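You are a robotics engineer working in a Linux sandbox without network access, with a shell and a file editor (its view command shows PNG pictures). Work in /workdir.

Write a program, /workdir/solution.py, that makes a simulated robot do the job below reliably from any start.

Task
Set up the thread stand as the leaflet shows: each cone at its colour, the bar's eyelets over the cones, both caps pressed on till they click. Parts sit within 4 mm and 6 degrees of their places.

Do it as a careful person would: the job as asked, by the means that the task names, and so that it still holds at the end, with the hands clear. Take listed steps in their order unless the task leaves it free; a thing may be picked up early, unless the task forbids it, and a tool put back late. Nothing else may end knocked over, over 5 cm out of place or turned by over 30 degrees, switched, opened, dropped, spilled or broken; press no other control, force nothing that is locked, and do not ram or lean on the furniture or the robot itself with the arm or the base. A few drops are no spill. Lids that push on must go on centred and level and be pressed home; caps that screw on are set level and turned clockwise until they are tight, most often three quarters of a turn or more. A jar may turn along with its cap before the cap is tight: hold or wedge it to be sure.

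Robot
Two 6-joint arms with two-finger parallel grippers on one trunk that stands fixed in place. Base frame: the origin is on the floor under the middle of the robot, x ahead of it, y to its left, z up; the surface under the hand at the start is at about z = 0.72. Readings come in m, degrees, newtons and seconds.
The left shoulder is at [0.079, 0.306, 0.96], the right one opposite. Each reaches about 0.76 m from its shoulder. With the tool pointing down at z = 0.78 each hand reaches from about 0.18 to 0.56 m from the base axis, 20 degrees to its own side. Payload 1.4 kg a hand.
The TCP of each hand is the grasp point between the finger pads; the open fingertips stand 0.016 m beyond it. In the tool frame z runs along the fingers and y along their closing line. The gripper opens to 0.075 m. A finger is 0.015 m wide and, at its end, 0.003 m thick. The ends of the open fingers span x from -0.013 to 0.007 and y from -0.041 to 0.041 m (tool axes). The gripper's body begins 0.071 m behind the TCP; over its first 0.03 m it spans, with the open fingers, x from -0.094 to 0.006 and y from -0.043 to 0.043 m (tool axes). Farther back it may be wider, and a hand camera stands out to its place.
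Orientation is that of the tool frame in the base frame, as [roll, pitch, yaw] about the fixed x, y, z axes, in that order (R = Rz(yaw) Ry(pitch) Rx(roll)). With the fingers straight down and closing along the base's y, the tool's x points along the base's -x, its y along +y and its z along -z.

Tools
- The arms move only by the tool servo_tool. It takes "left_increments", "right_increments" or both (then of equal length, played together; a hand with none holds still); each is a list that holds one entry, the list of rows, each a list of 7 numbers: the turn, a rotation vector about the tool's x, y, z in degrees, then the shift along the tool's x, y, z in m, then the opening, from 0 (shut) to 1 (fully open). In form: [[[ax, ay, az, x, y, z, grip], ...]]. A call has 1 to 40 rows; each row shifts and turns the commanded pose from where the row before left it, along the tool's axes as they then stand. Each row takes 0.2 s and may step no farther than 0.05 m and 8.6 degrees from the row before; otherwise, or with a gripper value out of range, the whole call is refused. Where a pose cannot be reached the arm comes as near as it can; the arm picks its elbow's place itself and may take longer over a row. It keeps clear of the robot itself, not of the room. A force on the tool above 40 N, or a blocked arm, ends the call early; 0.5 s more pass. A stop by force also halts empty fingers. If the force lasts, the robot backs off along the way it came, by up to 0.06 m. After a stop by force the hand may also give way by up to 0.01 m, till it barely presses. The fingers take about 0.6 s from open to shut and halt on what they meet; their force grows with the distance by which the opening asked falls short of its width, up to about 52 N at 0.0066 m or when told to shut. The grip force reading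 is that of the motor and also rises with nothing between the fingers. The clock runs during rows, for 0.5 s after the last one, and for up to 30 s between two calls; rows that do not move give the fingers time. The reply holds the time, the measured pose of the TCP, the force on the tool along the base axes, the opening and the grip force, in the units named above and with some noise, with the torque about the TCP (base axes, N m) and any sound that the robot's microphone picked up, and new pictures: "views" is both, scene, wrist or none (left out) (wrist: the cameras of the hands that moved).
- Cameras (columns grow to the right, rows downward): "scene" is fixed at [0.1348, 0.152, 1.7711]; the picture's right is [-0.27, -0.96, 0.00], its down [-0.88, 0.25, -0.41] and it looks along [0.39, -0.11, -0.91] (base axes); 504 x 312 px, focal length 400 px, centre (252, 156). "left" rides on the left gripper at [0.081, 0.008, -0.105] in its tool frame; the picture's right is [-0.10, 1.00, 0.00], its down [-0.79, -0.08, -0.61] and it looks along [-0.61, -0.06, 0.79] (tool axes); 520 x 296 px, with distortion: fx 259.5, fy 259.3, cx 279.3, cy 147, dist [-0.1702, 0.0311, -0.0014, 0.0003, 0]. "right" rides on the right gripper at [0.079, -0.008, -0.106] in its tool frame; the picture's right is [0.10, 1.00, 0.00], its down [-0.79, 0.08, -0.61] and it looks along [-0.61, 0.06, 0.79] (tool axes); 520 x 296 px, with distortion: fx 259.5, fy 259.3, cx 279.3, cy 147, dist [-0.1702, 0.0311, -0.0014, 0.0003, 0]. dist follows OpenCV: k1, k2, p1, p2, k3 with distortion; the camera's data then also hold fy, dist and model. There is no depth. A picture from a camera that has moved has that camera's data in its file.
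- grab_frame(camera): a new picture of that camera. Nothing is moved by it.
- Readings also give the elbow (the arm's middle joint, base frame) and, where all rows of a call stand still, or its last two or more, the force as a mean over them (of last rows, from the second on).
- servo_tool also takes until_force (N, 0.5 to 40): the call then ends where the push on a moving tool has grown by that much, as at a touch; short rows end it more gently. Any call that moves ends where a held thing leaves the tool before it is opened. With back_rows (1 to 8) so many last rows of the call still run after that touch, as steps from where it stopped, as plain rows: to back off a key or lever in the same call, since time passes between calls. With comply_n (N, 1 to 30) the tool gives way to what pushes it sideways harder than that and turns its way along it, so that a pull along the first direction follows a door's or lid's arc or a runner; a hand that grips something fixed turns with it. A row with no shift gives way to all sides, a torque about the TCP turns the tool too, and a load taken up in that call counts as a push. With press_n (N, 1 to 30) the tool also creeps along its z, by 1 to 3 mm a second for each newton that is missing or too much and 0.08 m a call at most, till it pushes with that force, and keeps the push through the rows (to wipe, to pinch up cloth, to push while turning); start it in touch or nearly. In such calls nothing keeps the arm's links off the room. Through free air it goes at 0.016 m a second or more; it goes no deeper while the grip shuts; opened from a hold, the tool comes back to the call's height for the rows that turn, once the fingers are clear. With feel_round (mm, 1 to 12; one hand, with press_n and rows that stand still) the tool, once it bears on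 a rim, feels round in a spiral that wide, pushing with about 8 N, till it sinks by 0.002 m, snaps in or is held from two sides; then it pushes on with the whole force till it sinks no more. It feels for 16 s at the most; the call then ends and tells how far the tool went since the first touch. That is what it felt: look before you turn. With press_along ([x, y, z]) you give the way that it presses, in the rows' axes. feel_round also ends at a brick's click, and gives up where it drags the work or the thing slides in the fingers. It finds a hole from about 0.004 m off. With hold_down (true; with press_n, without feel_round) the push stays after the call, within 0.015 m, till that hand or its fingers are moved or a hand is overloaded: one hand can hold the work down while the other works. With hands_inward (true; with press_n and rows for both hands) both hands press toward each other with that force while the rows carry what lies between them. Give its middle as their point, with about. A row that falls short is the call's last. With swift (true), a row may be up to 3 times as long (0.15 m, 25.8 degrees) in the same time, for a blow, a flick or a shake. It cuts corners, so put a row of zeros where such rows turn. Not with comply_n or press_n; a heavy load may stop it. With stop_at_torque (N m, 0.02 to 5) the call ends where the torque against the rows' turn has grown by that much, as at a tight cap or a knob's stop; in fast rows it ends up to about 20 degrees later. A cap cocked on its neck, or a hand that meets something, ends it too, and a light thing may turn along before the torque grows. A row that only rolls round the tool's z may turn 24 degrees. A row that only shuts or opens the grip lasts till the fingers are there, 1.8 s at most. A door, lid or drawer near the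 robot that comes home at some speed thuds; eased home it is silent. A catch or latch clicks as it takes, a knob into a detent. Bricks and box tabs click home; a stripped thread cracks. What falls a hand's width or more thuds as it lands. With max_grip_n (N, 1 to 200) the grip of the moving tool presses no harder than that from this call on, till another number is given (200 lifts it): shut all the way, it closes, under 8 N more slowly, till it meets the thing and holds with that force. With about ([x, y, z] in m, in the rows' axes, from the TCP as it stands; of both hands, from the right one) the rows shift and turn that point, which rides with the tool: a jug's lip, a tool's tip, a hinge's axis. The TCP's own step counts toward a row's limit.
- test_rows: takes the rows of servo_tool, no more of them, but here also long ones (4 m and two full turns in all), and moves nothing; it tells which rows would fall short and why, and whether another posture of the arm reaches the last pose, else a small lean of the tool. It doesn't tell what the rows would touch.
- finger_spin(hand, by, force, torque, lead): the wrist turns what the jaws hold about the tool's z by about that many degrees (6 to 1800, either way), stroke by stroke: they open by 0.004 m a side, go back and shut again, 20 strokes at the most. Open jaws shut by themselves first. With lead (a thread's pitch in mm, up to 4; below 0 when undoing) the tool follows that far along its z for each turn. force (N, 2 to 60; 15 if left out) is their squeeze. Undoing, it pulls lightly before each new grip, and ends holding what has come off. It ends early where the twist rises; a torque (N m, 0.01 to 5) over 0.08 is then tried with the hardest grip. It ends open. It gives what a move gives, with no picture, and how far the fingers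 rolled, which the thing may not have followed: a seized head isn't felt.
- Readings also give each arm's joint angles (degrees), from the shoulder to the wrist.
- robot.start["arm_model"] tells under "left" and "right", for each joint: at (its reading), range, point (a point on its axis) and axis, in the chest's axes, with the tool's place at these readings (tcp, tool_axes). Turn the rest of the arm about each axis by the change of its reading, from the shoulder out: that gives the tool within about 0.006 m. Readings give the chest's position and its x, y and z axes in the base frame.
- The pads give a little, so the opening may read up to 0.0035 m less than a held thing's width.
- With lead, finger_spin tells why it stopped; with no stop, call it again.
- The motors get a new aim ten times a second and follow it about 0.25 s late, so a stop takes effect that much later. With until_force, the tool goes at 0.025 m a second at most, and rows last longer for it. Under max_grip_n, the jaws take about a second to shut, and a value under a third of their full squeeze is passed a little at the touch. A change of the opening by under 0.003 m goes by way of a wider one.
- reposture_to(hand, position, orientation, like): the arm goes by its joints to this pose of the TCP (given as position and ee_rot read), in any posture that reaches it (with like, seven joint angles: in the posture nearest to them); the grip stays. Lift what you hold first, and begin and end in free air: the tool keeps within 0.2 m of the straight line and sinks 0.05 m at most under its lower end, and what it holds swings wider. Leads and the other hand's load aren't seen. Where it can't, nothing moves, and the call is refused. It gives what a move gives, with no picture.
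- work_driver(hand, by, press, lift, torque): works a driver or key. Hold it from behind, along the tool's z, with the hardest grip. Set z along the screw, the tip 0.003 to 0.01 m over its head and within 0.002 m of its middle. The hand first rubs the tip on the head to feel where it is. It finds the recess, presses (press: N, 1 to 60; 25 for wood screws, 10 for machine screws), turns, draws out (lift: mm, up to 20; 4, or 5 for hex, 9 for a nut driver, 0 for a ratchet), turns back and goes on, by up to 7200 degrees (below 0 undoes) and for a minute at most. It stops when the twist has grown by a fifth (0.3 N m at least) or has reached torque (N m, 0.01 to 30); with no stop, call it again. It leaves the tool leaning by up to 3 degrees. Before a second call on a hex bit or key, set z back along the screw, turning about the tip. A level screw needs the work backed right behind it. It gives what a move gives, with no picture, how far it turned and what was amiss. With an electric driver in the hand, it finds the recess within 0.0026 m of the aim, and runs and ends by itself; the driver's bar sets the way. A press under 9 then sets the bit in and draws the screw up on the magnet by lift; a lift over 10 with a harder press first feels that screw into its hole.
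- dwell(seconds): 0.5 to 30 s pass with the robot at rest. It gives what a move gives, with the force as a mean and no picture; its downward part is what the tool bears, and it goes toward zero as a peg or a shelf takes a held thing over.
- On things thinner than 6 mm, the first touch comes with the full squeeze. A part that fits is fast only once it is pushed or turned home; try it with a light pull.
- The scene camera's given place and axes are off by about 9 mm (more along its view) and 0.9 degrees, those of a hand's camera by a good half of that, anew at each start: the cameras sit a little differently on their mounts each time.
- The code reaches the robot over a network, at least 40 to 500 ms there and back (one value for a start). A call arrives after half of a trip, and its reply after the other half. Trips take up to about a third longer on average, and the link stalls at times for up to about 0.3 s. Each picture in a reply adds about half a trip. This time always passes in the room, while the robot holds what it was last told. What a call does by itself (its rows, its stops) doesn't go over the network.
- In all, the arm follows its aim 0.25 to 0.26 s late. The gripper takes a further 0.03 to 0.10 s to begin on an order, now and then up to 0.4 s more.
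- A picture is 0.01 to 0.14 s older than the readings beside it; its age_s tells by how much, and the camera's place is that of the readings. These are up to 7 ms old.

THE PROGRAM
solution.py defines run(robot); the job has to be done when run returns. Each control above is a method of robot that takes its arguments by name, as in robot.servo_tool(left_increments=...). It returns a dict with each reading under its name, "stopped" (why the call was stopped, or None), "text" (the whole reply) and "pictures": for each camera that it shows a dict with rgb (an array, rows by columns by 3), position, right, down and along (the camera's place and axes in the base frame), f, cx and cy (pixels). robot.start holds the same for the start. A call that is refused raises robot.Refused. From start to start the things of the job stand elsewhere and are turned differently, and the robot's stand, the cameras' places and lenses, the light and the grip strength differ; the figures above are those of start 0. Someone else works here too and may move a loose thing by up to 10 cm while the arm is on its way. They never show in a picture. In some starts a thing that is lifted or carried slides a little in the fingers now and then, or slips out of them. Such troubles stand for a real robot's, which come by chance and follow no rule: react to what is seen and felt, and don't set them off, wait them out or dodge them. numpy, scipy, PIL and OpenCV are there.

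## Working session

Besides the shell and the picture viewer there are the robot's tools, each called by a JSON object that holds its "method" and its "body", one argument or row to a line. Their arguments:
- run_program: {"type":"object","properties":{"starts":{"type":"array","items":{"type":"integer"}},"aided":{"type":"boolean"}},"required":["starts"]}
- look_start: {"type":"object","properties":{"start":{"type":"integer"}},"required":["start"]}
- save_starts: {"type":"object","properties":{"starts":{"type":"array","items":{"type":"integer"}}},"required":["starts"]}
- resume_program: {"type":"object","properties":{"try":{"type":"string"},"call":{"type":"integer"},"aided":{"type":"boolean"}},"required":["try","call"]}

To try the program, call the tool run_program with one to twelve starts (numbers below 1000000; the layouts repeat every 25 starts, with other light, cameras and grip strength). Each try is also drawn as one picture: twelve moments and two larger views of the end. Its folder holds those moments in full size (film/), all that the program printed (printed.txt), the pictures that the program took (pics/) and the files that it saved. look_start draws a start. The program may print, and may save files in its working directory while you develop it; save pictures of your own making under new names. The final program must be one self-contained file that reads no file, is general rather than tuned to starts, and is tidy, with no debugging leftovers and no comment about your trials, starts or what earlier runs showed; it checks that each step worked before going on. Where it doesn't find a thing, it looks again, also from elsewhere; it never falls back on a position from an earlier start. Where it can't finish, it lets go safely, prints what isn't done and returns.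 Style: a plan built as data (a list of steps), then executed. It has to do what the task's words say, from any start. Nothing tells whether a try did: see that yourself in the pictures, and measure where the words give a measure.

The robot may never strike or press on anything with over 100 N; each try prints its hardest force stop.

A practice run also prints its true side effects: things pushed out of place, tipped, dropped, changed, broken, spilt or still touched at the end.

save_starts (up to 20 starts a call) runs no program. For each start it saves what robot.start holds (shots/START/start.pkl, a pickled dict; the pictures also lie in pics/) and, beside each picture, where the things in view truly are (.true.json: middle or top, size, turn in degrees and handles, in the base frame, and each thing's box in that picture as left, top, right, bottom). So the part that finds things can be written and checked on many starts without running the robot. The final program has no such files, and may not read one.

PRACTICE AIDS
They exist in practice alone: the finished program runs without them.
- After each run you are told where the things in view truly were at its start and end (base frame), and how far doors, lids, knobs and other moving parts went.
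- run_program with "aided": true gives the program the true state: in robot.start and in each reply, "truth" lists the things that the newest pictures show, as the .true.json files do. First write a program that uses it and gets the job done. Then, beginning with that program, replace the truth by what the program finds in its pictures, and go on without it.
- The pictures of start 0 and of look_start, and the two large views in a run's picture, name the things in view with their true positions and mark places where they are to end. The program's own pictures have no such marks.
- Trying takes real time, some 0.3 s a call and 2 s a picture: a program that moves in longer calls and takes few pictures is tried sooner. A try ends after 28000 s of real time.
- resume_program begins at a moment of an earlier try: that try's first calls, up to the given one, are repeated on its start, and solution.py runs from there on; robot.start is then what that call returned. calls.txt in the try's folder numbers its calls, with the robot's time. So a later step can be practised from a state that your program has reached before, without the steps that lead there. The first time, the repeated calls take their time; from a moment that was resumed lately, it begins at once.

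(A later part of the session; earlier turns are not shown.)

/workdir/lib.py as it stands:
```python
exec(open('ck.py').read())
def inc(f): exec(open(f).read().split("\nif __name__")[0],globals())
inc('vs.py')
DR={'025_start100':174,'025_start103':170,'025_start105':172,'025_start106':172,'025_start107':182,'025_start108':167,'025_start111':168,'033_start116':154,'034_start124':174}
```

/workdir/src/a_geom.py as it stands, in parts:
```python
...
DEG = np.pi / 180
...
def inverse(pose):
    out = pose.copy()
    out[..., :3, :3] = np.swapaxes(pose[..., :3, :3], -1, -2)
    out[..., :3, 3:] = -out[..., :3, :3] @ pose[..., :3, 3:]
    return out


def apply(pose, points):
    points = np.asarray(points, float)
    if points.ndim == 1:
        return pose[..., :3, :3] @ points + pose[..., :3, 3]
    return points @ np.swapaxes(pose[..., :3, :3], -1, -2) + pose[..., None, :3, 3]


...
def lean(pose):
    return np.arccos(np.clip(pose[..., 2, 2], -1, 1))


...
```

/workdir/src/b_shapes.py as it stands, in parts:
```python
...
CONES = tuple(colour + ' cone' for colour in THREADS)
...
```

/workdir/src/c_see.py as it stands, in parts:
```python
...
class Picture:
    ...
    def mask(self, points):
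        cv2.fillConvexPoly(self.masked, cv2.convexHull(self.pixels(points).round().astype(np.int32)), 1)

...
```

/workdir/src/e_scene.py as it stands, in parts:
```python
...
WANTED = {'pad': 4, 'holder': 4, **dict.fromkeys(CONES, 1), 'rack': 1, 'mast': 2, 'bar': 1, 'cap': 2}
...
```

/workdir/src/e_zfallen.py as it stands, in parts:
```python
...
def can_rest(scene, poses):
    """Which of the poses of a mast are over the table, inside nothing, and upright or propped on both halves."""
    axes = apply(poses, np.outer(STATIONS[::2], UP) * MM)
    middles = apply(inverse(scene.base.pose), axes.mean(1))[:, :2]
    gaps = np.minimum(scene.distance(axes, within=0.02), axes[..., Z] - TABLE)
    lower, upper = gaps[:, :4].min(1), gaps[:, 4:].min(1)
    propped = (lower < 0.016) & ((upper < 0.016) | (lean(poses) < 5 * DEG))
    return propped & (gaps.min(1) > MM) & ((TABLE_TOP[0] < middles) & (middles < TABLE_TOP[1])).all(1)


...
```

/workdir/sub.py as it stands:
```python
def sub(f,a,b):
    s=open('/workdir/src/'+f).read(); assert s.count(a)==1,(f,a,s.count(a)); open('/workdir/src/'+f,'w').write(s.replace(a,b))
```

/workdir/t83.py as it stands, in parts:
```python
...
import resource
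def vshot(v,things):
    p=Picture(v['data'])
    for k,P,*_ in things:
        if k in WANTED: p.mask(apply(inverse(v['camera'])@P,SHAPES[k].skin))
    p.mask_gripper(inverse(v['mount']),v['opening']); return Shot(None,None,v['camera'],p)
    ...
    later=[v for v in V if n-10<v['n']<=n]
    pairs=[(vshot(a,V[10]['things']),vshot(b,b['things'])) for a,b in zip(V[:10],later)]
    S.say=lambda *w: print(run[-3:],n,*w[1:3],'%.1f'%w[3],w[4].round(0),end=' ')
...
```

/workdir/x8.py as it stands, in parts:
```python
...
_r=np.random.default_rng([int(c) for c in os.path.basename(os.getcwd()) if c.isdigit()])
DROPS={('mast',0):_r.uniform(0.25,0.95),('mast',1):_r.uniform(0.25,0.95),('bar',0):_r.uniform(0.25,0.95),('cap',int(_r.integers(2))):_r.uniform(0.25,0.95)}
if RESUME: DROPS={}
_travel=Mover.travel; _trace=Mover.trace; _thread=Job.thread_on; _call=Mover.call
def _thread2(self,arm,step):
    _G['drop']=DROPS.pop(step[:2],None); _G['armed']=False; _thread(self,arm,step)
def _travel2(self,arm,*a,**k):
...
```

View /workdir/v/a.png

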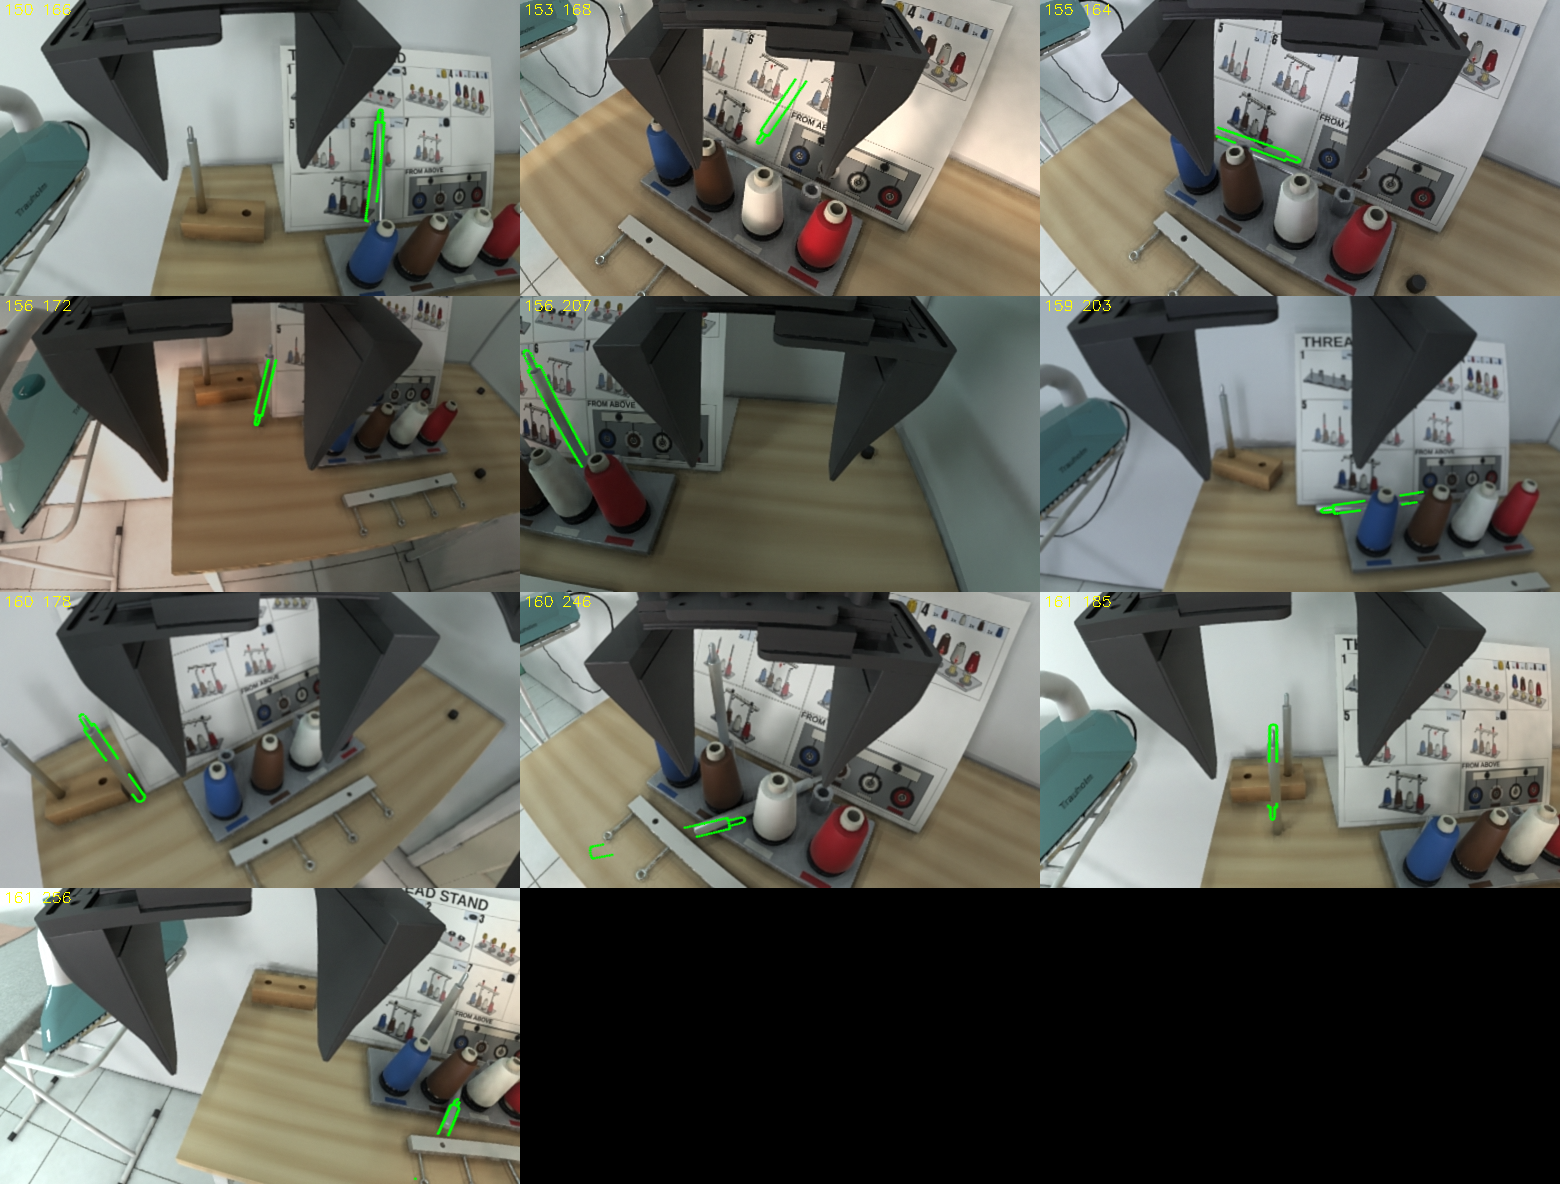

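```bash
cd /workdir && python - <<'E'
from sub import sub
sub('e_zfallen.py',"propped = (lower < 0.016) & ((upper < 0.016) | (lean(poses) < 5 * DEG))","propped = (lower < 0.016) & np.where(lean(poses) < 5 * DEG, True, upper < 0.016) & (lean(poses) < 115 * DEG)")
s=open('t83.py').read()
s=s.replace("if k in WANTED: p.mask(apply(inverse(v['camera'])@P","if k in (*CONES,'mast'): p.mask(apply(inverse(v['camera'])@P").replace("def vshot(v,things):\n","def vshot(v,things):\n    v=dict(v); v['camera']=things[0][1]@inverse(v['things'][0][1])@v['camera']\n")
s=s.replace("pairs=[(vshot(a,V[10]['things']),","fix=later[0]['things'][0][1]@inverse(V[10]['things'][0][1]); old=[(k,fix@P) for k,P,*_ in V[10]['things']]\n    pairs=[(vshot(a,old),")
open('t83.py','w').write(s)
E
python t83.py; for s in 101 102 104 105 107 108 110; do echo == $s; awk '/FORCED DROP .* cone/{p=1} p' runs/025_start$s/out.txt | grep -E "FORCED|==|MISHAP|found|STUCK|Error" | cut -c1-150 | head -7; done
```

```text
150 166 [0.63 0.08 0.81] [ 0.51 -0.12  0.85] 25.8 [1. 2. 5. 0. 1. 0. 2. 7. 6. 0.] 16s 377 MB
     [([0.622, 0.364, 0.817], 0), ([0.626, 0.082, 0.83], 47)]
153 168 [0.61 0.03 0.83] [ 0.48 -0.19  0.86] 11.1 [ 2.  1.  1.  0.  3.  2. -0.  2.  2.  0.] 13s 424 MB
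     [([0.596, 0.376, 0.817], 0), ([0.536, 0.072, 0.727], 90)]
155 164 [0.42 0.05 0.74] [ 0.06 -1.   -0.02] 9.2 [1. 2. 1. 0. 2. 0. 0. 0. 1. 2.] 13s 454 MB
     [([0.637, 0.367, 0.817], 0), ([0.54, 0.075, 0.727], 90)]
156 172 [0.47 0.01 0.74] [ 0.11 -0.99 -0.04] 13.4 [2. 2. 2. 1. 2. 1. 0. 1. 1. 2.] 13s 464 MB
     [([0.682, 0.308, 0.817], 0), ([0.583, 0.205, 0.813], 0)]
156 207 [ 0.57 -0.05  0.83] [ 0.01 -0.    1.  ] 24.4 [2. 0. 7. 0. 0. 2. 5. 6. 3. 0.] 12s 469 MB
     [([0.563, 0.045, 0.827], 0), ([0.566, -0.055, 0.827], 0)]
159 203 [0.52 0.06 0.74] [ 0.07  1.   -0.04] 10.4 [ 2.  1.  0.  0.  2.  2. -0.  1.  2.  1.] 13s 469 MB
     [([0.759, 0.42, 0.817], 0), ([0.636, 0.166, 0.727], 90)]
160 178 [0.56 0.24 0.81] [0.04 0.03 1.  ] 16.6 [0. 0. 0. 0. 0. 5. 6. 3. 0. 2.] 12s 469 MB
     [([0.597, 0.354, 0.817], 0), ([0.55, 0.245, 0.813], 0)]
160 246 [0.47 0.   0.74] [-0.84  0.55 -0.03] 24.5 [ 3.  7.  1. -0.  5.  4.  0. -0.  2.  2.] 13s 495 MB
     [([0.513, 0.095, 0.827], 0), ([0.476, 0.008, 0.741], 90)]
161 185 [0.58 0.32 0.81] [0.02 0.01 1.  ] 18.8 [0. 0. 0. 0. 0. 3. 2. 6. 4. 4.] 14s 495 MB
     [([0.594, 0.326, 0.813], 0), ([0.695, 0.307, 0.817], 0)]
161 256 [0.5  0.01 0.74] [-0.89  0.46  0.02] 26.3 [4. 6. 0. 0. 5. 3. 2. 1. 3. 3.] 14s 495 MB
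     [([0.522, 0.013, 0.741], 90), ([0.563, 0.095, 0.827], 0)]
== 101
167 FORCED DROP blue cone 0.93 [  3.22 120.25  99.63]
167 MISHAP the held thing left the tool
175 found True [(array([0.44, 0.2 , 0.74]), np.float64(95.96652470863943), np.int64(2))]
175 == ('cone', 0) direct left (0, 0, 60) cost 0.59 tilt 52 [0.45 0.15 0.75] lean 96
186 == ('mast', 0) direct left (0, 0, 148) cost 0.04 tilt 50 [0.58 0.24 0.72] lean 0
199 == ('mast', 1) direct left (0, 0, 148) cost 0.12 tilt 50 [0.57 0.31 0.72] lean 0
212 == ('bar', 0) direct right (0, 0, 8.5) cost 0.11 tilt 45 [0.36 0.02 0.72] lean 0
== 102
156 FORCED DROP white cone 0.63 [-45.78  32.64  87.84]
156 MISHAP the held thing left the tool
    self.tour(views, found)
  File "solution.py", line 1793, in found
ValueError: list.remove(x): x not in list
== 104
111 FORCED DROP red cone 0.47 [ 47.64 108.11 103.97]
111 MISHAP the held thing left the tool
119 found True [(array([0.53, 0.23, 0.74]), np.float64(95.99794835504657), np.int64(2))]
119 == ('cone', 2) direct left (0, 0, 60) cost 0.02 tilt 25 [0.37 0.24 0.72] lean 0
130 == ('cone', 1) direct left (0, 0, 60) cost 0.02 tilt 25 [0.46 0.32 0.72] lean 0
140 == ('cone', 0) direct left (0, 0, 60) cost 0.02 tilt 25 [0.49 0.24 0.72] lean 0
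150 == ('cone', 3) ('relay', array([0.37, 0.16, 0.75]), np.float64(96.0)) left (0, 0, 60) cost 3.43 tilt 85 [0.52 0.18 0.75] lean 96
== 105
128 FORCED DROP brown cone 0.49 [-28.79 154.77  96.47]
128 MISHAP the held thing left the tool
135 found True [(array([0.42, 0.2 , 0.77]), np.float64(0.0423382596888109), np.int64(2))]
135 == ('cone', 1) direct left (0, 0, 60) cost 0.01 tilt 25 [0.42 0.2  0.72] lean 0
145 == ('cone', 0) direct left (0, 0, 60) cost 0.01 tilt 25 [0.49 0.22 0.72] lean 0
155 == ('mast', 0) direct left (0, 0, 148) cost 0.02 tilt 50 [0.64 0.36 0.72] lean 0
165 == ('mast', 1) direct left (0, 0, 148) cost 0.04 tilt 50 [0.63 0.29 0.72] lean 0
== 107
145 FORCED DROP brown cone 0.22 [-103.74  271.55   55.97]
145 MISHAP the held thing left the tool
147 == ('cone', 1) direct left (0, 0, 60) cost 0.58 tilt 15 [0.4  0.31 0.73] lean 19
152 MISHAP the brown cone is not where it was
155 found True [(array([0.38, 0.31, 0.77]), np.float64(0.040279322900366614), np.int64(2))]
155 == ('cone', 1) direct left (0, 0, 60) cost 0.23 tilt 25 [0.38 0.31 0.72] lean 0
165 == ('cone', 0) direct left (0, 0, 60) cost 0.02 tilt 25 [0.54 0.26 0.72] lean 0
== 108
109 FORCED DROP red cone 0.35 [ 11.04 212.67 123.79]
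109 MISHAP the held thing left the tool
116 found True [(array([0.44, 0.21, 0.77]), np.float64(0.0369801100836857), np.int64(2))]
116 == ('cone', 3) direct left (0, 0, 60) cost 0.36 tilt 35 [0.44 0.21 0.72] lean 0
127 == ('cone', 2) direct left (0, 0, 60) cost 0.20 tilt 25 [0.3  0.2  0.72] lean 0
138 == ('cone', 1) direct left (0, 0, 60) cost 0.04 tilt 25 [0.38 0.22 0.72] lean 0
148 == ('cone', 0) direct left (0, 0, 60) cost 0.04 tilt 25 [0.49 0.27 0.72] lean 0
== 110
165 FORCED DROP brown cone 0.89 [-32.42  61.13 107.6 ]
165 MISHAP the held thing left the tool
174 found True [(array([0.32, 0.1 , 0.74]), np.float64(96.06550130631673), np.int64(2))]
174 == ('cone', 0) direct left (0, 0, 60) cost 0.02 tilt 25 [0.44 0.31 0.72] lean 0
```

```bash
cd /workdir && python - <<'E'
s=open('x8.py').read()
a=s.index("DROPS={('mast',0)"); b=s.index("if RESUME: DROPS")
s=s[:a]+"""_s=int(os.getcwd().split('start')[-1].split('_')[0])
DROPS={('bar',0):list(_r.uniform(0.3,0.8,2))}
if _s%3: DROPS['mast',_s%2]=[_r.uniform(0.3,0.72)]
else: DROPS['cone',int(_r.integers(4))]=[_r.uniform(0.5,0.85)]
"""+s[b:]
s=s.replace("_G['drop']=DROPS.pop(step[:2],None);","_G['drop']=DROPS[step[:2]].pop() if DROPS.get(step[:2]) else None;")
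open('x8.py','w').write(s)
E
python build.py x8.py
```

```text
(no output)
```

{"method": "run_program", "body": {
  "starts": [162,163,164,165,166,167,168,169,170,171,172,173],
  "aided": true
}}

```text
start 162: the program ran to its end; ended at 1423 s after 315 calls; force stops 0; side effects: none; picture: runs/036_start162/film.png
truly, at the start (base frame, m): cone pad middle [0.398, -0.412, 0.724], turned 97.0 degrees; cone holder middle [0.53, -0.217, 0.735], turned -82.0 degrees; thread cone middle [0.475, 0.213, 0.767], turned -7.0 degrees; cone pad middle [0.418, -0.316, 0.724], turned 106.0 degrees; cone holder middle [0.469, -0.407, 0.735], turned 160.0 degrees; thread cone middle [0.387, 0.296, 0.767], turned 109.0 degrees; cone pad middle [0.662, -0.291, 0.724], turned 83.0 degrees; cone holder middle [0.446, -0.184, 0.735], turned 57.0 degrees; thread cone middle [0.395, 0.211, 0.767], turned 12.0 degrees; cone pad middle [0.527, -0.32, 0.724], turned -77.0 degrees; cone holder middle [0.739, -0.239, 0.735], turned -145.0 degrees; thread cone middle [0.519, 0.384, 0.767], turned 146.0 degrees; mast middle [0.643, 0.375, 0.817], turned 1.0 degrees; mast middle [0.645, 0.303, 0.817], turned 1.0 degrees; guide bar middle [0.386, 0.011, 0.726], turned -91.0 degrees; mast cap middle [0.438, -0.229, 0.728], turned 93.0 degrees
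truly, at the end (base frame, m): cone pad middle [0.506, -0.093, 0.738], turned 140.0 degrees; thread cone middle [0.507, 0.132, 0.789], turned -16.0 degrees; cone pad middle [0.507, -0.017, 0.738], turned 142.0 degrees; thread cone middle [0.508, 0.058, 0.789], turned -26.0 degrees; cone pad middle [0.506, 0.132, 0.738], turned 134.0 degrees; thread cone middle [0.507, -0.018, 0.789], turned -7.0 degrees; cone pad middle [0.507, 0.057, 0.738], turned -34.0 degrees; thread cone middle [0.507, -0.092, 0.789], turned 95.0 degrees; mast middle [0.563, -0.055, 0.827], turned -43.0 degrees; mast middle [0.563, 0.095, 0.827], turned -22.0 degrees; guide bar middle [0.538, 0.019, 0.905], turned 90.0 degrees; mast cap middle [0.563, 0.095, 0.92], turned 121.0 degrees; mast cap middle [0.563, -0.055, 0.92], turned -171.0 degrees; iron heat dial middle [0.489, 0.57, 0.94], turned to 0.0 degrees (shut 0.0, open 270.0); iron middle [0.474, 0.569, 0.936], turned 0.0 degrees; mast block middle [0.643, 0.339, 0.738], turned -88.0 degrees
truly, parts that move: iron heat dial turns from 0 (shut) to 270 (open) degrees: 0 at the start, 0 to 0 on the way, 0 at the end
DROP brown cone [-37.  58. 102.]
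Trying again (cone): forced.
DROP bar [  9.  17. 204.]
Trying again (bar): forced.
Trying again (bar): the bar is not where it was.
DROP bar [ 13.  23. 221.]
Trying again (bar): forced.
Trying again (cap): the cap is not where it was.

start 163: the program ran to its end; ended at 959 s after 253 calls; force stops 0; side effects: none; picture: runs/036_start163/film.png
truly, at the start (base frame, m): cone pad middle [0.542, -0.227, 0.724], turned -6.0 degrees; cone holder middle [0.445, -0.313, 0.735], turned -15.0 degrees; thread cone middle [0.549, 0.332, 0.767], turned 54.0 degrees; cone pad middle [0.467, -0.386, 0.724], turned -122.0 degrees; cone holder middle [0.459, -0.159, 0.735], turned -57.0 degrees; thread cone middle [0.426, 0.374, 0.767], turned 22.0 degrees; cone pad middle [0.682, -0.266, 0.724], turned -34.0 degrees; cone holder middle [0.611, -0.206, 0.735], turned 112.0 degrees; thread cone middle [0.462, 0.21, 0.767], turned 16.0 degrees; cone pad middle [0.546, -0.139, 0.724], turned -24.0 degrees; cone holder middle [0.748, -0.197, 0.735], turned 100.0 degrees; thread cone middle [0.54, 0.418, 0.767], turned -35.0 degrees; mast middle [0.663, 0.43, 0.817], turned -8.0 degrees; mast middle [0.653, 0.358, 0.817], turned -8.0 degrees; guide bar middle [0.437, 0.029, 0.726], turned 95.0 degrees; mast cap middle [0.38, -0.37, 0.728], turned 83.0 degrees
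truly, at the end (base frame, m): cone pad middle [0.557, 0.032, 0.738], turned 29.0 degrees; thread cone middle [0.556, 0.183, 0.789], turned 37.0 degrees; cone pad middle [0.557, -0.042, 0.738], turned -43.0 degrees; thread cone middle [0.556, 0.107, 0.789], turned -11.0 degrees; cone pad middle [0.557, 0.108, 0.738], turned 18.0 degrees; thread cone middle [0.557, 0.032, 0.789], turned 1.0 degrees; cone pad middle [0.556, 0.183, 0.738], turned 39.0 degrees; thread cone middle [0.558, -0.042, 0.789], turned -68.0 degrees; mast middle [0.636, 0.123, 0.727], turned -180.0 degrees; mast middle [0.613, 0.145, 0.827], turned -30.0 degrees; guide bar middle [0.437, 0.029, 0.726], turned 95.0 degrees; mast cap middle [0.38, -0.37, 0.728], turned 83.0 degrees; mast cap middle [0.575, -0.314, 0.728], turned 80.0 degrees; iron middle [0.524, 0.619, 0.936], turned 0.0 degrees; mast block middle [0.658, 0.394, 0.738], turned -98.0 degrees
DROP mast [104. 101.  79.]
Trying again (mast): forced.
Stopped, as no mast is in sight and in reach. Not done: mast 2, bar 1, cap 1, cap 2.

start 164: the program ran to its end; ended at 1174 s after 307 calls; force stops 0; side effects: none; picture: runs/036_start164/film.png
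truly, at the start (base frame, m): cone pad middle [0.402, -0.125, 0.724], turned 168.0 degrees; thread cone middle [0.515, 0.282, 0.767], turned -40.0 degrees; cone pad middle [0.367, -0.235, 0.724], turned -33.0 degrees; cone holder middle [0.652, -0.182, 0.735], turned -42.0 degrees; thread cone middle [0.398, 0.414, 0.767], turned 80.0 degrees; cone pad middle [0.498, -0.141, 0.724], turned -74.0 degrees; cone holder middle [0.669, -0.29, 0.735], turned 39.0 degrees; thread cone middle [0.414, 0.302, 0.767], turned 35.0 degrees; cone pad middle [0.492, -0.223, 0.724], turned 21.0 degrees; cone holder middle [0.515, -0.299, 0.735], turned 18.0 degrees; thread cone middle [0.494, 0.403, 0.767], turned 62.0 degrees; mast middle [0.668, 0.422, 0.817], turned -18.0 degrees; mast middle [0.646, 0.353, 0.817], turned -18.0 degrees; guide bar middle [0.395, 0.052, 0.726], turned -90.0 degrees; mast cap middle [0.397, -0.393, 0.728], turned -73.0 degrees; mast cap middle [0.392, -0.316, 0.728], turned -107.0 degrees
truly, at the end (base frame, m): cone pad middle [0.506, 0.108, 0.738], turned -165.0 degrees; thread cone middle [0.507, 0.182, 0.789], turned -105.0 degrees; cone pad middle [0.507, -0.042, 0.738], turned -12.0 degrees; thread cone middle [0.508, 0.107, 0.789], turned 38.0 degrees; cone pad middle [0.506, 0.182, 0.738], turned -36.0 degrees; thread cone middle [0.508, 0.031, 0.789], turned 4.0 degrees; cone pad middle [0.506, 0.032, 0.738], turned 47.0 degrees; thread cone middle [0.506, -0.044, 0.789], turned 10.0 degrees; mast middle [0.563, 0.145, 0.827], turned -48.0 degrees; mast middle [0.563, -0.005, 0.827], turned 134.0 degrees; guide bar middle [0.538, 0.07, 0.905], turned -90.0 degrees; mast cap middle [0.563, 0.144, 0.92], turned 92.0 degrees; mast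 cap middle [0.563, -0.004, 0.92], turned -72.0 degrees; iron heat dial middle [0.489, 0.62, 0.94], turned to 0.0 degrees (shut 0.0, open 270.0); iron middle [0.474, 0.619, 0.936], turned 0.0 degrees; thread stand base middle [0.522, 0.07, 0.761], turned -90.0 degrees
truly, parts that move: iron heat dial turns from 0 (shut) to 270 (open) degrees: 0 at the start, 0 to 0 on the way, 0 at the end
Trying again (cone): stopped in row 7 (left hand): the held thing left the tool; the commanded pose is now the measured one.
DROP mast [ 93. 281.  86.]
Trying again (mast): forced.
Trying again (mast): the way to the mast is not free.
DROP bar [-65. -17. 107.]
Trying again (bar): forced.
DROP bar [-38.  -8. 138.]
Trying again (bar): forced.
Trying again (cap): the cap is not where it was.

start 165: the program ran to its end; ended at 951 s after 237 calls; force stops 0; side effects: none; picture: runs/036_start165/film.png
truly, at the start (base frame, m): cone pad middle [0.608, -0.301, 0.724], turned -98.0 degrees; cone holder middle [0.432, -0.369, 0.735], turned 140.0 degrees; thread cone middle [0.546, 0.263, 0.767], turned 14.0 degrees; cone pad middle [0.522, -0.425, 0.724], turned -162.0 degrees; cone holder middle [0.729, -0.368, 0.735], turned 109.0 degrees; thread cone middle [0.379, 0.371, 0.767], turned 37.0 degrees; cone pad middle [0.544, -0.206, 0.724], turned -43.0 degrees; cone holder middle [0.654, -0.236, 0.735], turned -14.0 degrees; thread cone middle [0.426, 0.246, 0.767], turned 70.0 degrees; cone pad middle [0.387, -0.228, 0.724], turned 151.0 degrees; cone holder middle [0.365, -0.318, 0.735], turned 8.0 degrees; thread cone middle [0.516, 0.356, 0.767], turned 104.0 degrees; mast middle [0.673, 0.371, 0.817], turned 4.0 degrees; mast middle [0.678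, 0.299, 0.817], turned 4.0 degrees; guide bar middle [0.394, 0.019, 0.726], turned 89.0 degrees; mast cap middle [0.452, -0.437, 0.728], turned 112.0 degrees
truly, at the end (base frame, m): cone pad middle [0.507, -0.017, 0.738], turned -65.0 degrees; thread cone middle [0.508, 0.132, 0.789], turned -109.0 degrees; cone pad middle [0.508, -0.092, 0.738], turned -118.0 degrees; thread cone middle [0.506, 0.057, 0.789], turned -5.0 degrees; cone pad middle [0.506, 0.058, 0.738], turned -16.0 degrees; thread cone middle [0.507, -0.019, 0.789], turned 42.0 degrees; cone pad middle [0.507, 0.133, 0.738], turned -169.0 degrees; thread cone middle [0.507, -0.092, 0.789], turned 47.0 degrees; mast middle [0.563, 0.095, 0.827], turned -25.0 degrees; mast middle [0.563, -0.055, 0.827], turned -32.0 degrees; guide bar middle [0.457, 0.222, 0.734], turned -116.0 degrees; mast cap middle [0.452, -0.437, 0.728], turned 112.0 degrees; mast cap middle [0.408, -0.142, 0.728], turned 165.0 degrees; iron heat dial middle [0.489, 0.57, 0.94], turned to 0.0 degrees (shut 0.0, open 270.0); iron middle [0.474, 0.569, 0.936], turned 0.0 degrees
truly, parts that move: iron heat dial turns from 0 (shut) to 270 (open) degrees: 0 at the start, 0 to 0 on the way, 0 at the end
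DROP blue cone [-15. 159. 117.]
Trying again (cone): forced.
DROP bar [  5. 135. 156.]
Trying again (bar): forced.
Stopped, as no bar is in sight and in reach. Not done: bar 1, cap 1, cap 2.

start 166: the program ran to its end; ended at 1115 s after 252 calls; force stops 0; side effects: none; picture: runs/036_start166/film.png
truly, at the start (base frame, m): cone pad middle [0.456, -0.275, 0.724], turned -51.0 degrees; cone holder middle [0.554, -0.187, 0.735], turned -115.0 degrees; thread cone middle [0.5, 0.228, 0.767], turned 176.0 degrees; cone pad middle [0.621, -0.281, 0.724], turned -41.0 degrees; cone holder middle [0.703, -0.352, 0.735], turned -171.0 degrees; thread cone middle [0.394, 0.361, 0.767], turned -51.0 degrees; cone pad middle [0.374, -0.245, 0.724], turned 75.0 degrees; cone holder middle [0.599, -0.42, 0.735], turned -130.0 degrees; thread cone middle [0.421, 0.27, 0.767], turned 48.0 degrees; cone pad middle [0.372, -0.379, 0.724], turned 5.0 degrees; cone holder middle [0.676, -0.21, 0.735], turned 123.0 degrees; thread cone middle [0.505, 0.354, 0.767], turned -23.0 degrees; mast middle [0.662, 0.372, 0.817], turned -9.0 degrees; mast middle [0.652, 0.301, 0.817], turned -9.0 degrees; guide bar middle [0.379, 0.036, 0.726], turned 96.0 degrees; mast cap middle [0.371, -0.437, 0.728], turned 64.0 degrees
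truly, at the end (base frame, m): cone pad middle [0.507, -0.017, 0.738], turned -23.0 degrees; thread cone middle [0.507, 0.132, 0.789], turned 165.0 degrees; cone pad middle [0.507, 0.133, 0.738], turned 16.0 degrees; thread cone middle [0.506, 0.056, 0.789], turned -91.0 degrees; cone pad middle [0.507, -0.092, 0.738], turned 91.0 degrees; thread cone middle [0.507, -0.019, 0.789], turned 16.0 degrees; cone pad middle [0.507, 0.058, 0.738], turned 58.0 degrees; thread cone middle [0.509, -0.093, 0.789], turned -80.0 degrees; mast middle [0.563, 0.095, 0.827], turned -39.0 degrees; mast middle [0.563, -0.055, 0.827], turned -45.0 degrees; guide bar middle [0.544, 0.046, 0.77], turned -90.0 degrees; mast cap middle [0.371, -0.437, 0.728], turned 64.0 degrees; mast cap middle [0.518, -0.236, 0.728], turned 176.0 degrees; iron heat dial middle [0.489, 0.57, 0.94], turned to 0.0 degrees (shut 0.0, open 270.0); iron middle [0.474, 0.569, 0.936], turned 0.0 degrees; mast block middle [0.656, 0.337, 0.738], turned -99.0 degrees
truly, parts that move: iron heat dial turns from 0 (shut) to 270 (open) degrees: 0 at the start, 0 to 0 on the way, 0 at the end
DROP mast [ 97. 273.  83.]
Trying again (mast): forced.
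DROP bar [ 13.  22. 219.]
Trying again (bar): forced.
Trying again (bar): the bar is not where it was.
Stopped, as no bar is in sight and in reach. Not done: bar 1, cap 1, cap 2.

start 167: the program ran to its end; ended at 1002 s after 266 calls; force stops 0; side effects: none; picture: runs/036_start167/film.png
truly, at the start (base frame, m): cone pad middle [0.365, -0.149, 0.724], turned 102.0 degrees; cone holder middle [0.376, -0.301, 0.735], turned 21.0 degrees; thread cone middle [0.536, 0.289, 0.767], turned -39.0 degrees; cone pad middle [0.366, -0.37, 0.724], turned 75.0 degrees; cone holder middle [0.571, -0.224, 0.735], turned -98.0 degrees; thread cone middle [0.438, 0.409, 0.767], turned -14.0 degrees; cone pad middle [0.454, -0.233, 0.724], turned 13.0 degrees; cone holder middle [0.629, -0.231, 0.735], turned -51.0 degrees; thread cone middle [0.444, 0.251, 0.767], turned -5.0 degrees; cone pad middle [0.675, -0.327, 0.724], turned -23.0 degrees; cone holder middle [0.528, -0.276, 0.735], turned -114.0 degrees; thread cone middle [0.559, 0.388, 0.767], turned 119.0 degrees; mast middle [0.67, 0.366, 0.817], turned -2.0 degrees; mast middle [0.667, 0.294, 0.817], turned -2.0 degrees; guide bar middle [0.396, 0.039, 0.726], turned -97.0 degrees; mast cap middle [0.443, -0.324, 0.728], turned 58.0 degrees
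truly, at the end (base frame, m): cone pad middle [0.507, 0.058, 0.738], turned 114.0 degrees; thread cone middle [0.506, 0.132, 0.789], turned -59.0 degrees; cone pad middle [0.508, -0.018, 0.738], turned 120.0 degrees; thread cone middle [0.506, 0.059, 0.789], turned -62.0 degrees; cone pad middle [0.507, 0.133, 0.738], turned 52.0 degrees; thread cone middle [0.507, -0.018, 0.789], turned -33.0 degrees; cone pad middle [0.507, -0.092, 0.738], turned 3.0 degrees; thread cone middle [0.507, -0.094, 0.789], turned -141.0 degrees; mast middle [0.586, 0.056, 0.727], turned 0.0 degrees; mast middle [0.563, 0.095, 0.827], turned -23.0 degrees; guide bar middle [0.396, 0.039, 0.726], turned -97.0 degrees; mast cap middle [0.443, -0.324, 0.728], turned 58.0 degrees; mast cap middle [0.652, -0.411, 0.728], turned 147.0 degrees; iron heat dial middle [0.489, 0.57, 0.94], turned to 0.0 degrees (shut 0.0, open 270.0); iron middle [0.474, 0.569, 0.936], turned 0.0 degrees
truly, parts that move: iron heat dial turns from 0 (shut) to 270 (open) degrees: 0 at the start, 0 to 0 on the way, 0 at the end
Trying again (cone): the red cone is not where it was.
DROP mast [98. 75. 99.]
Trying again (mast): forced.
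Stopped, as no mast is in sight and in reach. Not done: mast 2, bar 1, cap 1, cap 2.

start 168: the program ran to its end; ended at 960 s after 235 calls; force stops 0; side effects: none; picture: runs/036_start168/film.png
truly, at the start (base frame, m): cone pad middle [0.549, -0.181, 0.724], turned 90.0 degrees; cone holder middle [0.656, -0.243, 0.735], turned -76.0 degrees; thread cone middle [0.473, 0.251, 0.767], turned -63.0 degrees; cone pad middle [0.49, -0.441, 0.724], turned 9.0 degrees; cone holder middle [0.684, -0.318, 0.735], turned 147.0 degrees; thread cone middle [0.392, 0.323, 0.767], turned -92.0 degrees; cone pad middle [0.38, -0.354, 0.724], turned -21.0 degrees; cone holder middle [0.64, -0.371, 0.735], turned 63.0 degrees; thread cone middle [0.371, 0.244, 0.767], turned 151.0 degrees; cone pad middle [0.455, -0.267, 0.724], turned -101.0 degrees; cone holder middle [0.386, -0.182, 0.735], turned -123.0 degrees; thread cone middle [0.501, 0.356, 0.767], turned 14.0 degrees; mast middle [0.626, 0.382, 0.817], turned 1.0 degrees; mast middle [0.628, 0.31, 0.817], turned 1.0 degrees; guide bar middle [0.388, 0.035, 0.726], turned -94.0 degrees; mast cap middle [0.454, -0.38, 0.728], turned -60.0 degrees
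truly, at the end (base frame, m): cone pad middle [0.507, 0.133, 0.738], turned 131.0 degrees; thread cone middle [0.506, 0.133, 0.789], turned 176.0 degrees; cone pad middle [0.508, -0.092, 0.738], turned 96.0 degrees; thread cone middle [0.507, 0.057, 0.789], turned -124.0 degrees; cone pad middle [0.507, -0.017, 0.738], turned 21.0 degrees; thread cone middle [0.506, -0.018, 0.789], turned 126.0 degrees; cone pad middle [0.507, 0.057, 0.738], turned -68.0 degrees; thread cone middle [0.507, -0.092, 0.789], turned -13.0 degrees; mast middle [0.563, -0.055, 0.827], turned -42.0 degrees; mast middle [0.563, 0.095, 0.827], turned -22.0 degrees; guide bar middle [0.389, 0.052, 0.726], turned -98.0 degrees; mast cap middle [0.454, -0.38, 0.728], turned -60.0 degrees; mast cap middle [0.621, -0.316, 0.728], turned -104.0 degrees; iron heat dial middle [0.489, 0.57, 0.94], turned to 0.0 degrees (shut 0.0, open 270.0); iron middle [0.474, 0.569, 0.936], turned 0.0 degrees; mast block middle [0.626, 0.346, 0.738], turned -88.0 degrees
truly, parts that move: iron heat dial turns from 0 (shut) to 270 (open) degrees: 0 at the start, 0 to 0 on the way, 0 at the end
DROP blue cone [ -4. 134. 111.]
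Trying again (cone): forced.
DROP bar [ -3.   8. 177.]
Trying again (bar): forced.
DROP bar [-31.  12. 209.]
Trying again (bar): forced.
Trying again (bar): the bar is not where it was.
Stopped, as no bar is in sight and in reach. Not done: bar 1, cap 1, cap 2.

start 169: the program ran to its end; ended at 908 s after 254 calls; force stops 0; side effects: none; picture: runs/036_start169/film.png
truly, at the start (base frame, m): cone pad middle [0.434, -0.179, 0.724], turned 31.0 degrees; cone holder middle [0.552, -0.493, 0.735], turned -120.0 degrees; thread cone middle [0.56, 0.184, 0.767], turned -150.0 degrees; cone pad middle [0.556, -0.361, 0.724], turned 159.0 degrees; cone holder middle [0.547, -0.252, 0.735], turned 133.0 degrees; thread cone middle [0.455, 0.27, 0.767], turned -177.0 degrees; cone pad middle [0.75, -0.3, 0.724], turned 11.0 degrees; cone holder middle [0.444, -0.334, 0.735], turned -172.0 degrees; thread cone middle [0.469, 0.193, 0.767], turned -71.0 degrees; cone pad middle [0.661, -0.419, 0.724], turned -18.0 degrees; cone holder middle [0.397, -0.465, 0.735], turned -125.0 degrees; thread cone middle [0.59, 0.268, 0.767], turned -131.0 degrees; mast middle [0.716, 0.31, 0.817], turned 22.0 degrees; mast middle [0.743, 0.243, 0.817], turned 22.0 degrees; guide bar middle [0.43, 0.011, 0.726], turned 79.0 degrees; mast cap middle [0.433, -0.256, 0.728], turned -44.0 degrees
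truly, at the end (base frame, m): cone pad middle [0.556, 0.082, 0.738], turned 67.0 degrees; thread cone middle [0.557, 0.082, 0.789], turned -161.0 degrees; cone pad middle [0.556, 0.008, 0.738], turned -153.0 degrees; thread cone middle [0.558, 0.006, 0.789], turned 151.0 degrees; cone pad middle [0.558, -0.142, 0.738], turned 17.0 degrees; thread cone middle [0.557, -0.067, 0.789], turned -101.0 degrees; cone pad middle [0.557, -0.067, 0.738], turned 18.0 degrees; thread cone middle [0.557, -0.141, 0.789], turned -141.0 degrees; mast middle [0.613, 0.045, 0.827], turned -5.0 degrees; mast middle [0.636, -0.017, 0.727], turned 0.0 degrees; guide bar middle [0.43, 0.011, 0.726], turned 79.0 degrees; mast cap middle [0.433, -0.256, 0.728], turned -44.0 degrees; mast cap middle [0.476, -0.399, 0.728], turned -114.0 degrees; iron heat dial middle [0.539, 0.52, 0.94], turned to 0.0 degrees (shut 0.0, open 270.0); iron middle [0.524, 0.519, 0.936], turned 0.0 degrees
truly, parts that move: iron heat dial turns from 0 (shut) to 270 (open) degrees: 0 at the start, 0 to 0 on the way, 0 at the end
DROP mast [ 97.  43. 104.]
Trying again (mast): forced.
Stopped, as no mast is in sight and in reach. Not done: mast 2, bar 1, cap 1, cap 2.

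start 170: the program ran to its end; ended at 989 s after 218 calls; force stops 0; side effects: none; picture: runs/036_start170/film.png
truly, at the start (base frame, m): cone pad middle [0.34, -0.186, 0.724], turned -98.0 degrees; cone holder middle [0.46, -0.452, 0.735], turned -154.0 degrees; thread cone middle [0.452, 0.234, 0.767], turned -11.0 degrees; cone pad middle [0.405, -0.289, 0.724], turned 7.0 degrees; cone holder middle [0.366, -0.358, 0.735], turned -99.0 degrees; thread cone middle [0.365, 0.336, 0.767], turned 7.0 degrees; cone pad middle [0.433, -0.176, 0.724], turned 158.0 degrees; cone holder middle [0.649, -0.278, 0.735], turned 125.0 degrees; thread cone middle [0.373, 0.235, 0.767], turned 127.0 degrees; cone pad middle [0.705, -0.352, 0.724], turned 97.0 degrees; cone holder middle [0.572, -0.256, 0.735], turned -141.0 degrees; thread cone middle [0.496, 0.339, 0.767], turned -110.0 degrees; mast middle [0.609, 0.358, 0.817], turned 2.0 degrees; mast middle [0.611, 0.286, 0.817], turned 2.0 degrees; guide bar middle [0.401, 0.025, 0.726], turned -91.0 degrees; mast cap middle [0.447, -0.383, 0.728], turned 148.0 degrees
truly, at the end (base frame, m): cone pad middle [0.507, -0.018, 0.738], turned -87.0 degrees; thread cone middle [0.507, 0.134, 0.789], turned -22.0 degrees; cone pad middle [0.507, 0.132, 0.738], turned 56.0 degrees; thread cone middle [0.507, 0.058, 0.789], turned -29.0 degrees; cone pad middle [0.507, 0.057, 0.738], turned -178.0 degrees; thread cone middle [0.508, -0.017, 0.789], turned 107.0 degrees; cone pad middle [0.508, -0.092, 0.738], turned 132.0 degrees; thread cone middle [0.507, -0.094, 0.789], turned -174.0 degrees; mast middle [0.563, 0.095, 0.827], turned -28.0 degrees; mast middle [0.586, 0.108, 0.727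], turned -180.0 degrees; guide bar middle [0.401, 0.025, 0.726], turned -91.0 degrees; mast cap middle [0.447, -0.383, 0.728], turned 148.0 degrees; mast cap middle [0.502, -0.31, 0.728], turned 130.0 degrees; iron heat dial middle [0.489, 0.57, 0.94], turned to 0.0 degrees (shut 0.0, open 270.0); iron middle [0.474, 0.569, 0.936], turned 0.0 degrees; mast block middle [0.61, 0.322, 0.738], turned -88.0 degrees
truly, parts that move: iron heat dial turns from 0 (shut) to 270 (open) degrees: 0 at the start, 0 to 0 on the way, 0 at the end
DROP mast [ 84. 135.  81.]
Trying again (mast): forced.
Trying again (mast): the way to the mast is not free.
Trying again (mast): a place is out of reach.
Stopped, as no mast is in sight and in reach. Not done: mast 2, bar 1, cap 1, cap 2.

start 171: the program ran to its end; ended at 1116 s after 246 calls; force stops 0; side effects: none; picture: runs/036_start171/film.png
truly, at the start (base frame, m): cone pad middle [0.393, -0.176, 0.724], turned 41.0 degrees; cone holder middle [0.572, -0.263, 0.735], turned 148.0 degrees; thread cone middle [0.499, 0.257, 0.767], turned -98.0 degrees; cone pad middle [0.407, -0.268, 0.724], turned -16.0 degrees; cone holder middle [0.488, -0.437, 0.735], turned -80.0 degrees; thread cone middle [0.351, 0.396, 0.767], turned 165.0 degrees; cone pad middle [0.494, -0.275, 0.724], turned -91.0 degrees; cone holder middle [0.59, -0.417, 0.735], turned 125.0 degrees; thread cone middle [0.398, 0.213, 0.767], turned -151.0 degrees; cone pad middle [0.494, -0.192, 0.724], turned 53.0 degrees; cone holder middle [0.412, -0.334, 0.735], turned 47.0 degrees; thread cone middle [0.493, 0.349, 0.767], turned -124.0 degrees; mast middle [0.612, 0.378, 0.817], turned 3.0 degrees; mast middle [0.616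, 0.306, 0.817], turned 3.0 degrees; guide bar middle [0.376, 0.025, 0.726], turned -89.0 degrees; mast cap middle [0.429, -0.39, 0.728], turned -142.0 degrees
truly, at the end (base frame, m): cone pad middle [0.506, 0.057, 0.738], turned 60.0 degrees; thread cone middle [0.507, 0.134, 0.789], turned -114.0 degrees; cone pad middle [0.507, -0.017, 0.738], turned 14.0 degrees; thread cone middle [0.507, 0.057, 0.789], turned 117.0 degrees; cone pad middle [0.507, -0.093, 0.738], turned -70.0 degrees; thread cone middle [0.507, -0.018, 0.789], turned 106.0 degrees; cone pad middle [0.508, 0.133, 0.738], turned 96.0 degrees; thread cone middle [0.508, -0.091, 0.789], turned -172.0 degrees; mast middle [0.563, -0.055, 0.827], turned -43.0 degrees; mast middle [0.563, 0.095, 0.827], turned -21.0 degrees; guide bar middle [0.542, 0.047, 0.77], turned -89.0 degrees; mast cap middle [0.429, -0.39, 0.728], turned -142.0 degrees; mast cap middle [0.554, -0.311, 0.728], turned -99.0 degrees; iron heat dial middle [0.489, 0.57, 0.94], turned to 0.0 degrees (shut 0.0, open 270.0); iron middle [0.474, 0.569, 0.936], turned 0.0 degrees; mast block middle [0.614, 0.342, 0.738], turned -87.0 degrees
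truly, parts that move: iron heat dial turns from 0 (shut) to 270 (open) degrees: 0 at the start, 0 to 0 on the way, 0 at the end
DROP white cone [ -4. -34. 104.]
Trying again (cone): forced.
DROP bar [ 15.  23. 221.]
Trying again (bar): forced.
Stopped, as no bar is in sight and in reach. Not done: bar 1, cap 1, cap 2.

start 172: the program ran to its end; ended at 914 s after 239 calls; force stops 0; side effects: none; picture: runs/036_start172/film.png
truly, at the start (base frame, m): cone pad middle [0.327, -0.428, 0.724], turned 124.0 degrees; cone holder middle [0.625, -0.439, 0.735], turned -58.0 degrees; thread cone middle [0.432, 0.231, 0.767], turned -176.0 degrees; cone pad middle [0.479, -0.236, 0.724], turned 37.0 degrees; cone holder middle [0.53, -0.388, 0.735], turned 89.0 degrees; thread cone middle [0.377, 0.385, 0.767], turned 76.0 degrees; cone pad middle [0.675, -0.294, 0.724], turned -10.0 degrees; cone holder middle [0.327, -0.152, 0.735], turned -139.0 degrees; thread cone middle [0.329, 0.24, 0.767], turned 156.0 degrees; cone pad middle [0.355, -0.345, 0.724], turned 79.0 degrees; cone holder middle [0.441, -0.347, 0.735], turned -112.0 degrees; thread cone middle [0.457, 0.336, 0.767], turned 64.0 degrees; mast middle [0.555, 0.382, 0.817], turned -1.0 degrees; mast middle [0.554, 0.31, 0.817], turned -1.0 degrees; guide bar middle [0.344, 0.02, 0.726], turned -90.0 degrees; mast cap middle [0.41, -0.239, 0.728], turned 76.0 degrees
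truly, at the end (base frame, m): cone pad middle [0.456, -0.093, 0.738], turned -161.0 degrees; thread cone middle [0.457, 0.132, 0.789], turned 171.0 degrees; cone pad middle [0.456, 0.133, 0.738], turned 77.0 degrees; thread cone middle [0.457, 0.056, 0.789], turned 31.0 degrees; cone pad middle [0.457, -0.018, 0.738], turned 41.0 degrees; thread cone middle [0.458, -0.016, 0.789], turned 132.0 degrees; cone pad middle [0.456, 0.058, 0.738], turned 131.0 degrees; thread cone middle [0.457, -0.093, 0.789], turned 15.0 degrees; mast middle [0.513, 0.095, 0.827], turned -36.0 degrees; mast middle [0.547, 0.085, 0.727], turned 179.0 degrees; guide bar middle [0.344, 0.02, 0.726], turned -90.0 degrees; mast cap middle [0.41, -0.239, 0.728], turned 76.0 degrees; mast cap middle [0.403, -0.177, 0.728], turned -6.0 degrees; iron heat dial middle [0.439, 0.57, 0.94], turned to 0.0 degrees (shut 0.0, open 270.0); iron middle [0.424, 0.569, 0.936], turned 0.0 degrees; mast block middle [0.554, 0.346, 0.738], turned -91.0 degrees
truly, parts that move: iron heat dial turns from 0 (shut) to 270 (open) degrees: 0 at the start, 0 to 0 on the way, 0 at the end
Trying again (pad): the pad is not where it was.
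DROP mast [ 78. 112.  88.]
Trying again (mast): forced.
Stopped, as no mast is in sight and in reach. Not done: mast 2, bar 1, cap 1, cap 2.

start 173: the program ran to its end; ended at 1181 s after 262 calls; force stops 0; side effects: none; picture: runs/036_start173/film.png
truly, at the start (base frame, m): cone pad middle [0.38, -0.339, 0.724], turned 92.0 degrees; cone holder middle [0.662, -0.252, 0.735], turned -179.0 degrees; thread cone middle [0.48, 0.263, 0.767], turned -1.0 degrees; cone pad middle [0.305, -0.209, 0.724], turned -126.0 degrees; cone holder middle [0.527, -0.332, 0.735], turned -118.0 degrees; thread cone middle [0.341, 0.385, 0.767], turned 2.0 degrees; cone pad middle [0.624, -0.413, 0.724], turned -97.0 degrees; cone holder middle [0.667, -0.349, 0.735], turned -27.0 degrees; thread cone middle [0.35, 0.225, 0.767], turned -75.0 degrees; cone pad middle [0.305, -0.396, 0.724], turned -94.0 degrees; cone holder middle [0.408, -0.44, 0.735], turned -5.0 degrees; thread cone middle [0.502, 0.362, 0.767], turned 115.0 degrees; mast middle [0.624, 0.355, 0.817], turned 5.0 degrees; mast middle [0.63, 0.283, 0.817], turned 5.0 degrees; guide bar middle [0.339, 0.007, 0.726], turned -96.0 degrees; mast cap middle [0.419, -0.241, 0.728], turned 3.0 degrees
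truly, at the end (base frame, m): cone pad middle [0.456, 0.132, 0.738], turned 146.0 degrees; thread cone middle [0.458, 0.133, 0.789], turned -18.0 degrees; cone pad middle [0.457, -0.017, 0.738], turned -111.0 degrees; thread cone middle [0.457, 0.057, 0.789], turned -45.0 degrees; cone pad middle [0.457, 0.058, 0.738], turned -46.0 degrees; thread cone middle [0.458, -0.019, 0.789], turned 172.0 degrees; cone pad middle [0.457, -0.093, 0.738], turned -48.0 degrees; thread cone middle [0.456, -0.093, 0.789], turned 64.0 degrees; mast middle [0.537, 0.137, 0.727], turned -179.0 degrees; mast middle [0.513, 0.095, 0.827], turned -16.0 degrees; guide bar middle [0.339, 0.007, 0.726], turned -96.0 degrees; mast cap middle [0.419, -0.241, 0.728], turned 3.0 degrees; mast cap middle [0.584, -0.316, 0.728], turned -120.0 degrees; iron heat dial middle [0.439, 0.57, 0.94], turned to 0.0 degrees (shut 0.0, open 270.0); iron middle [0.424, 0.569, 0.936], turned 0.0 degrees; mast block middle [0.627, 0.319, 0.738], turned -85.0 degrees
truly, parts that move: iron heat dial turns from 0 (shut) to 270 (open) degrees: 0 at the start, 0 to 0 on the way, 0 at the end
Trying again (cone): stopped in row 11 (left hand): the held thing left the tool; the commanded pose is now the measured one.
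DROP mast [ 95. 169. 103.]
Trying again (mast): forced.
Stopped, as no mast is in sight and in reach. Not done: mast 2, bar 1, cap 1, cap 2.
```

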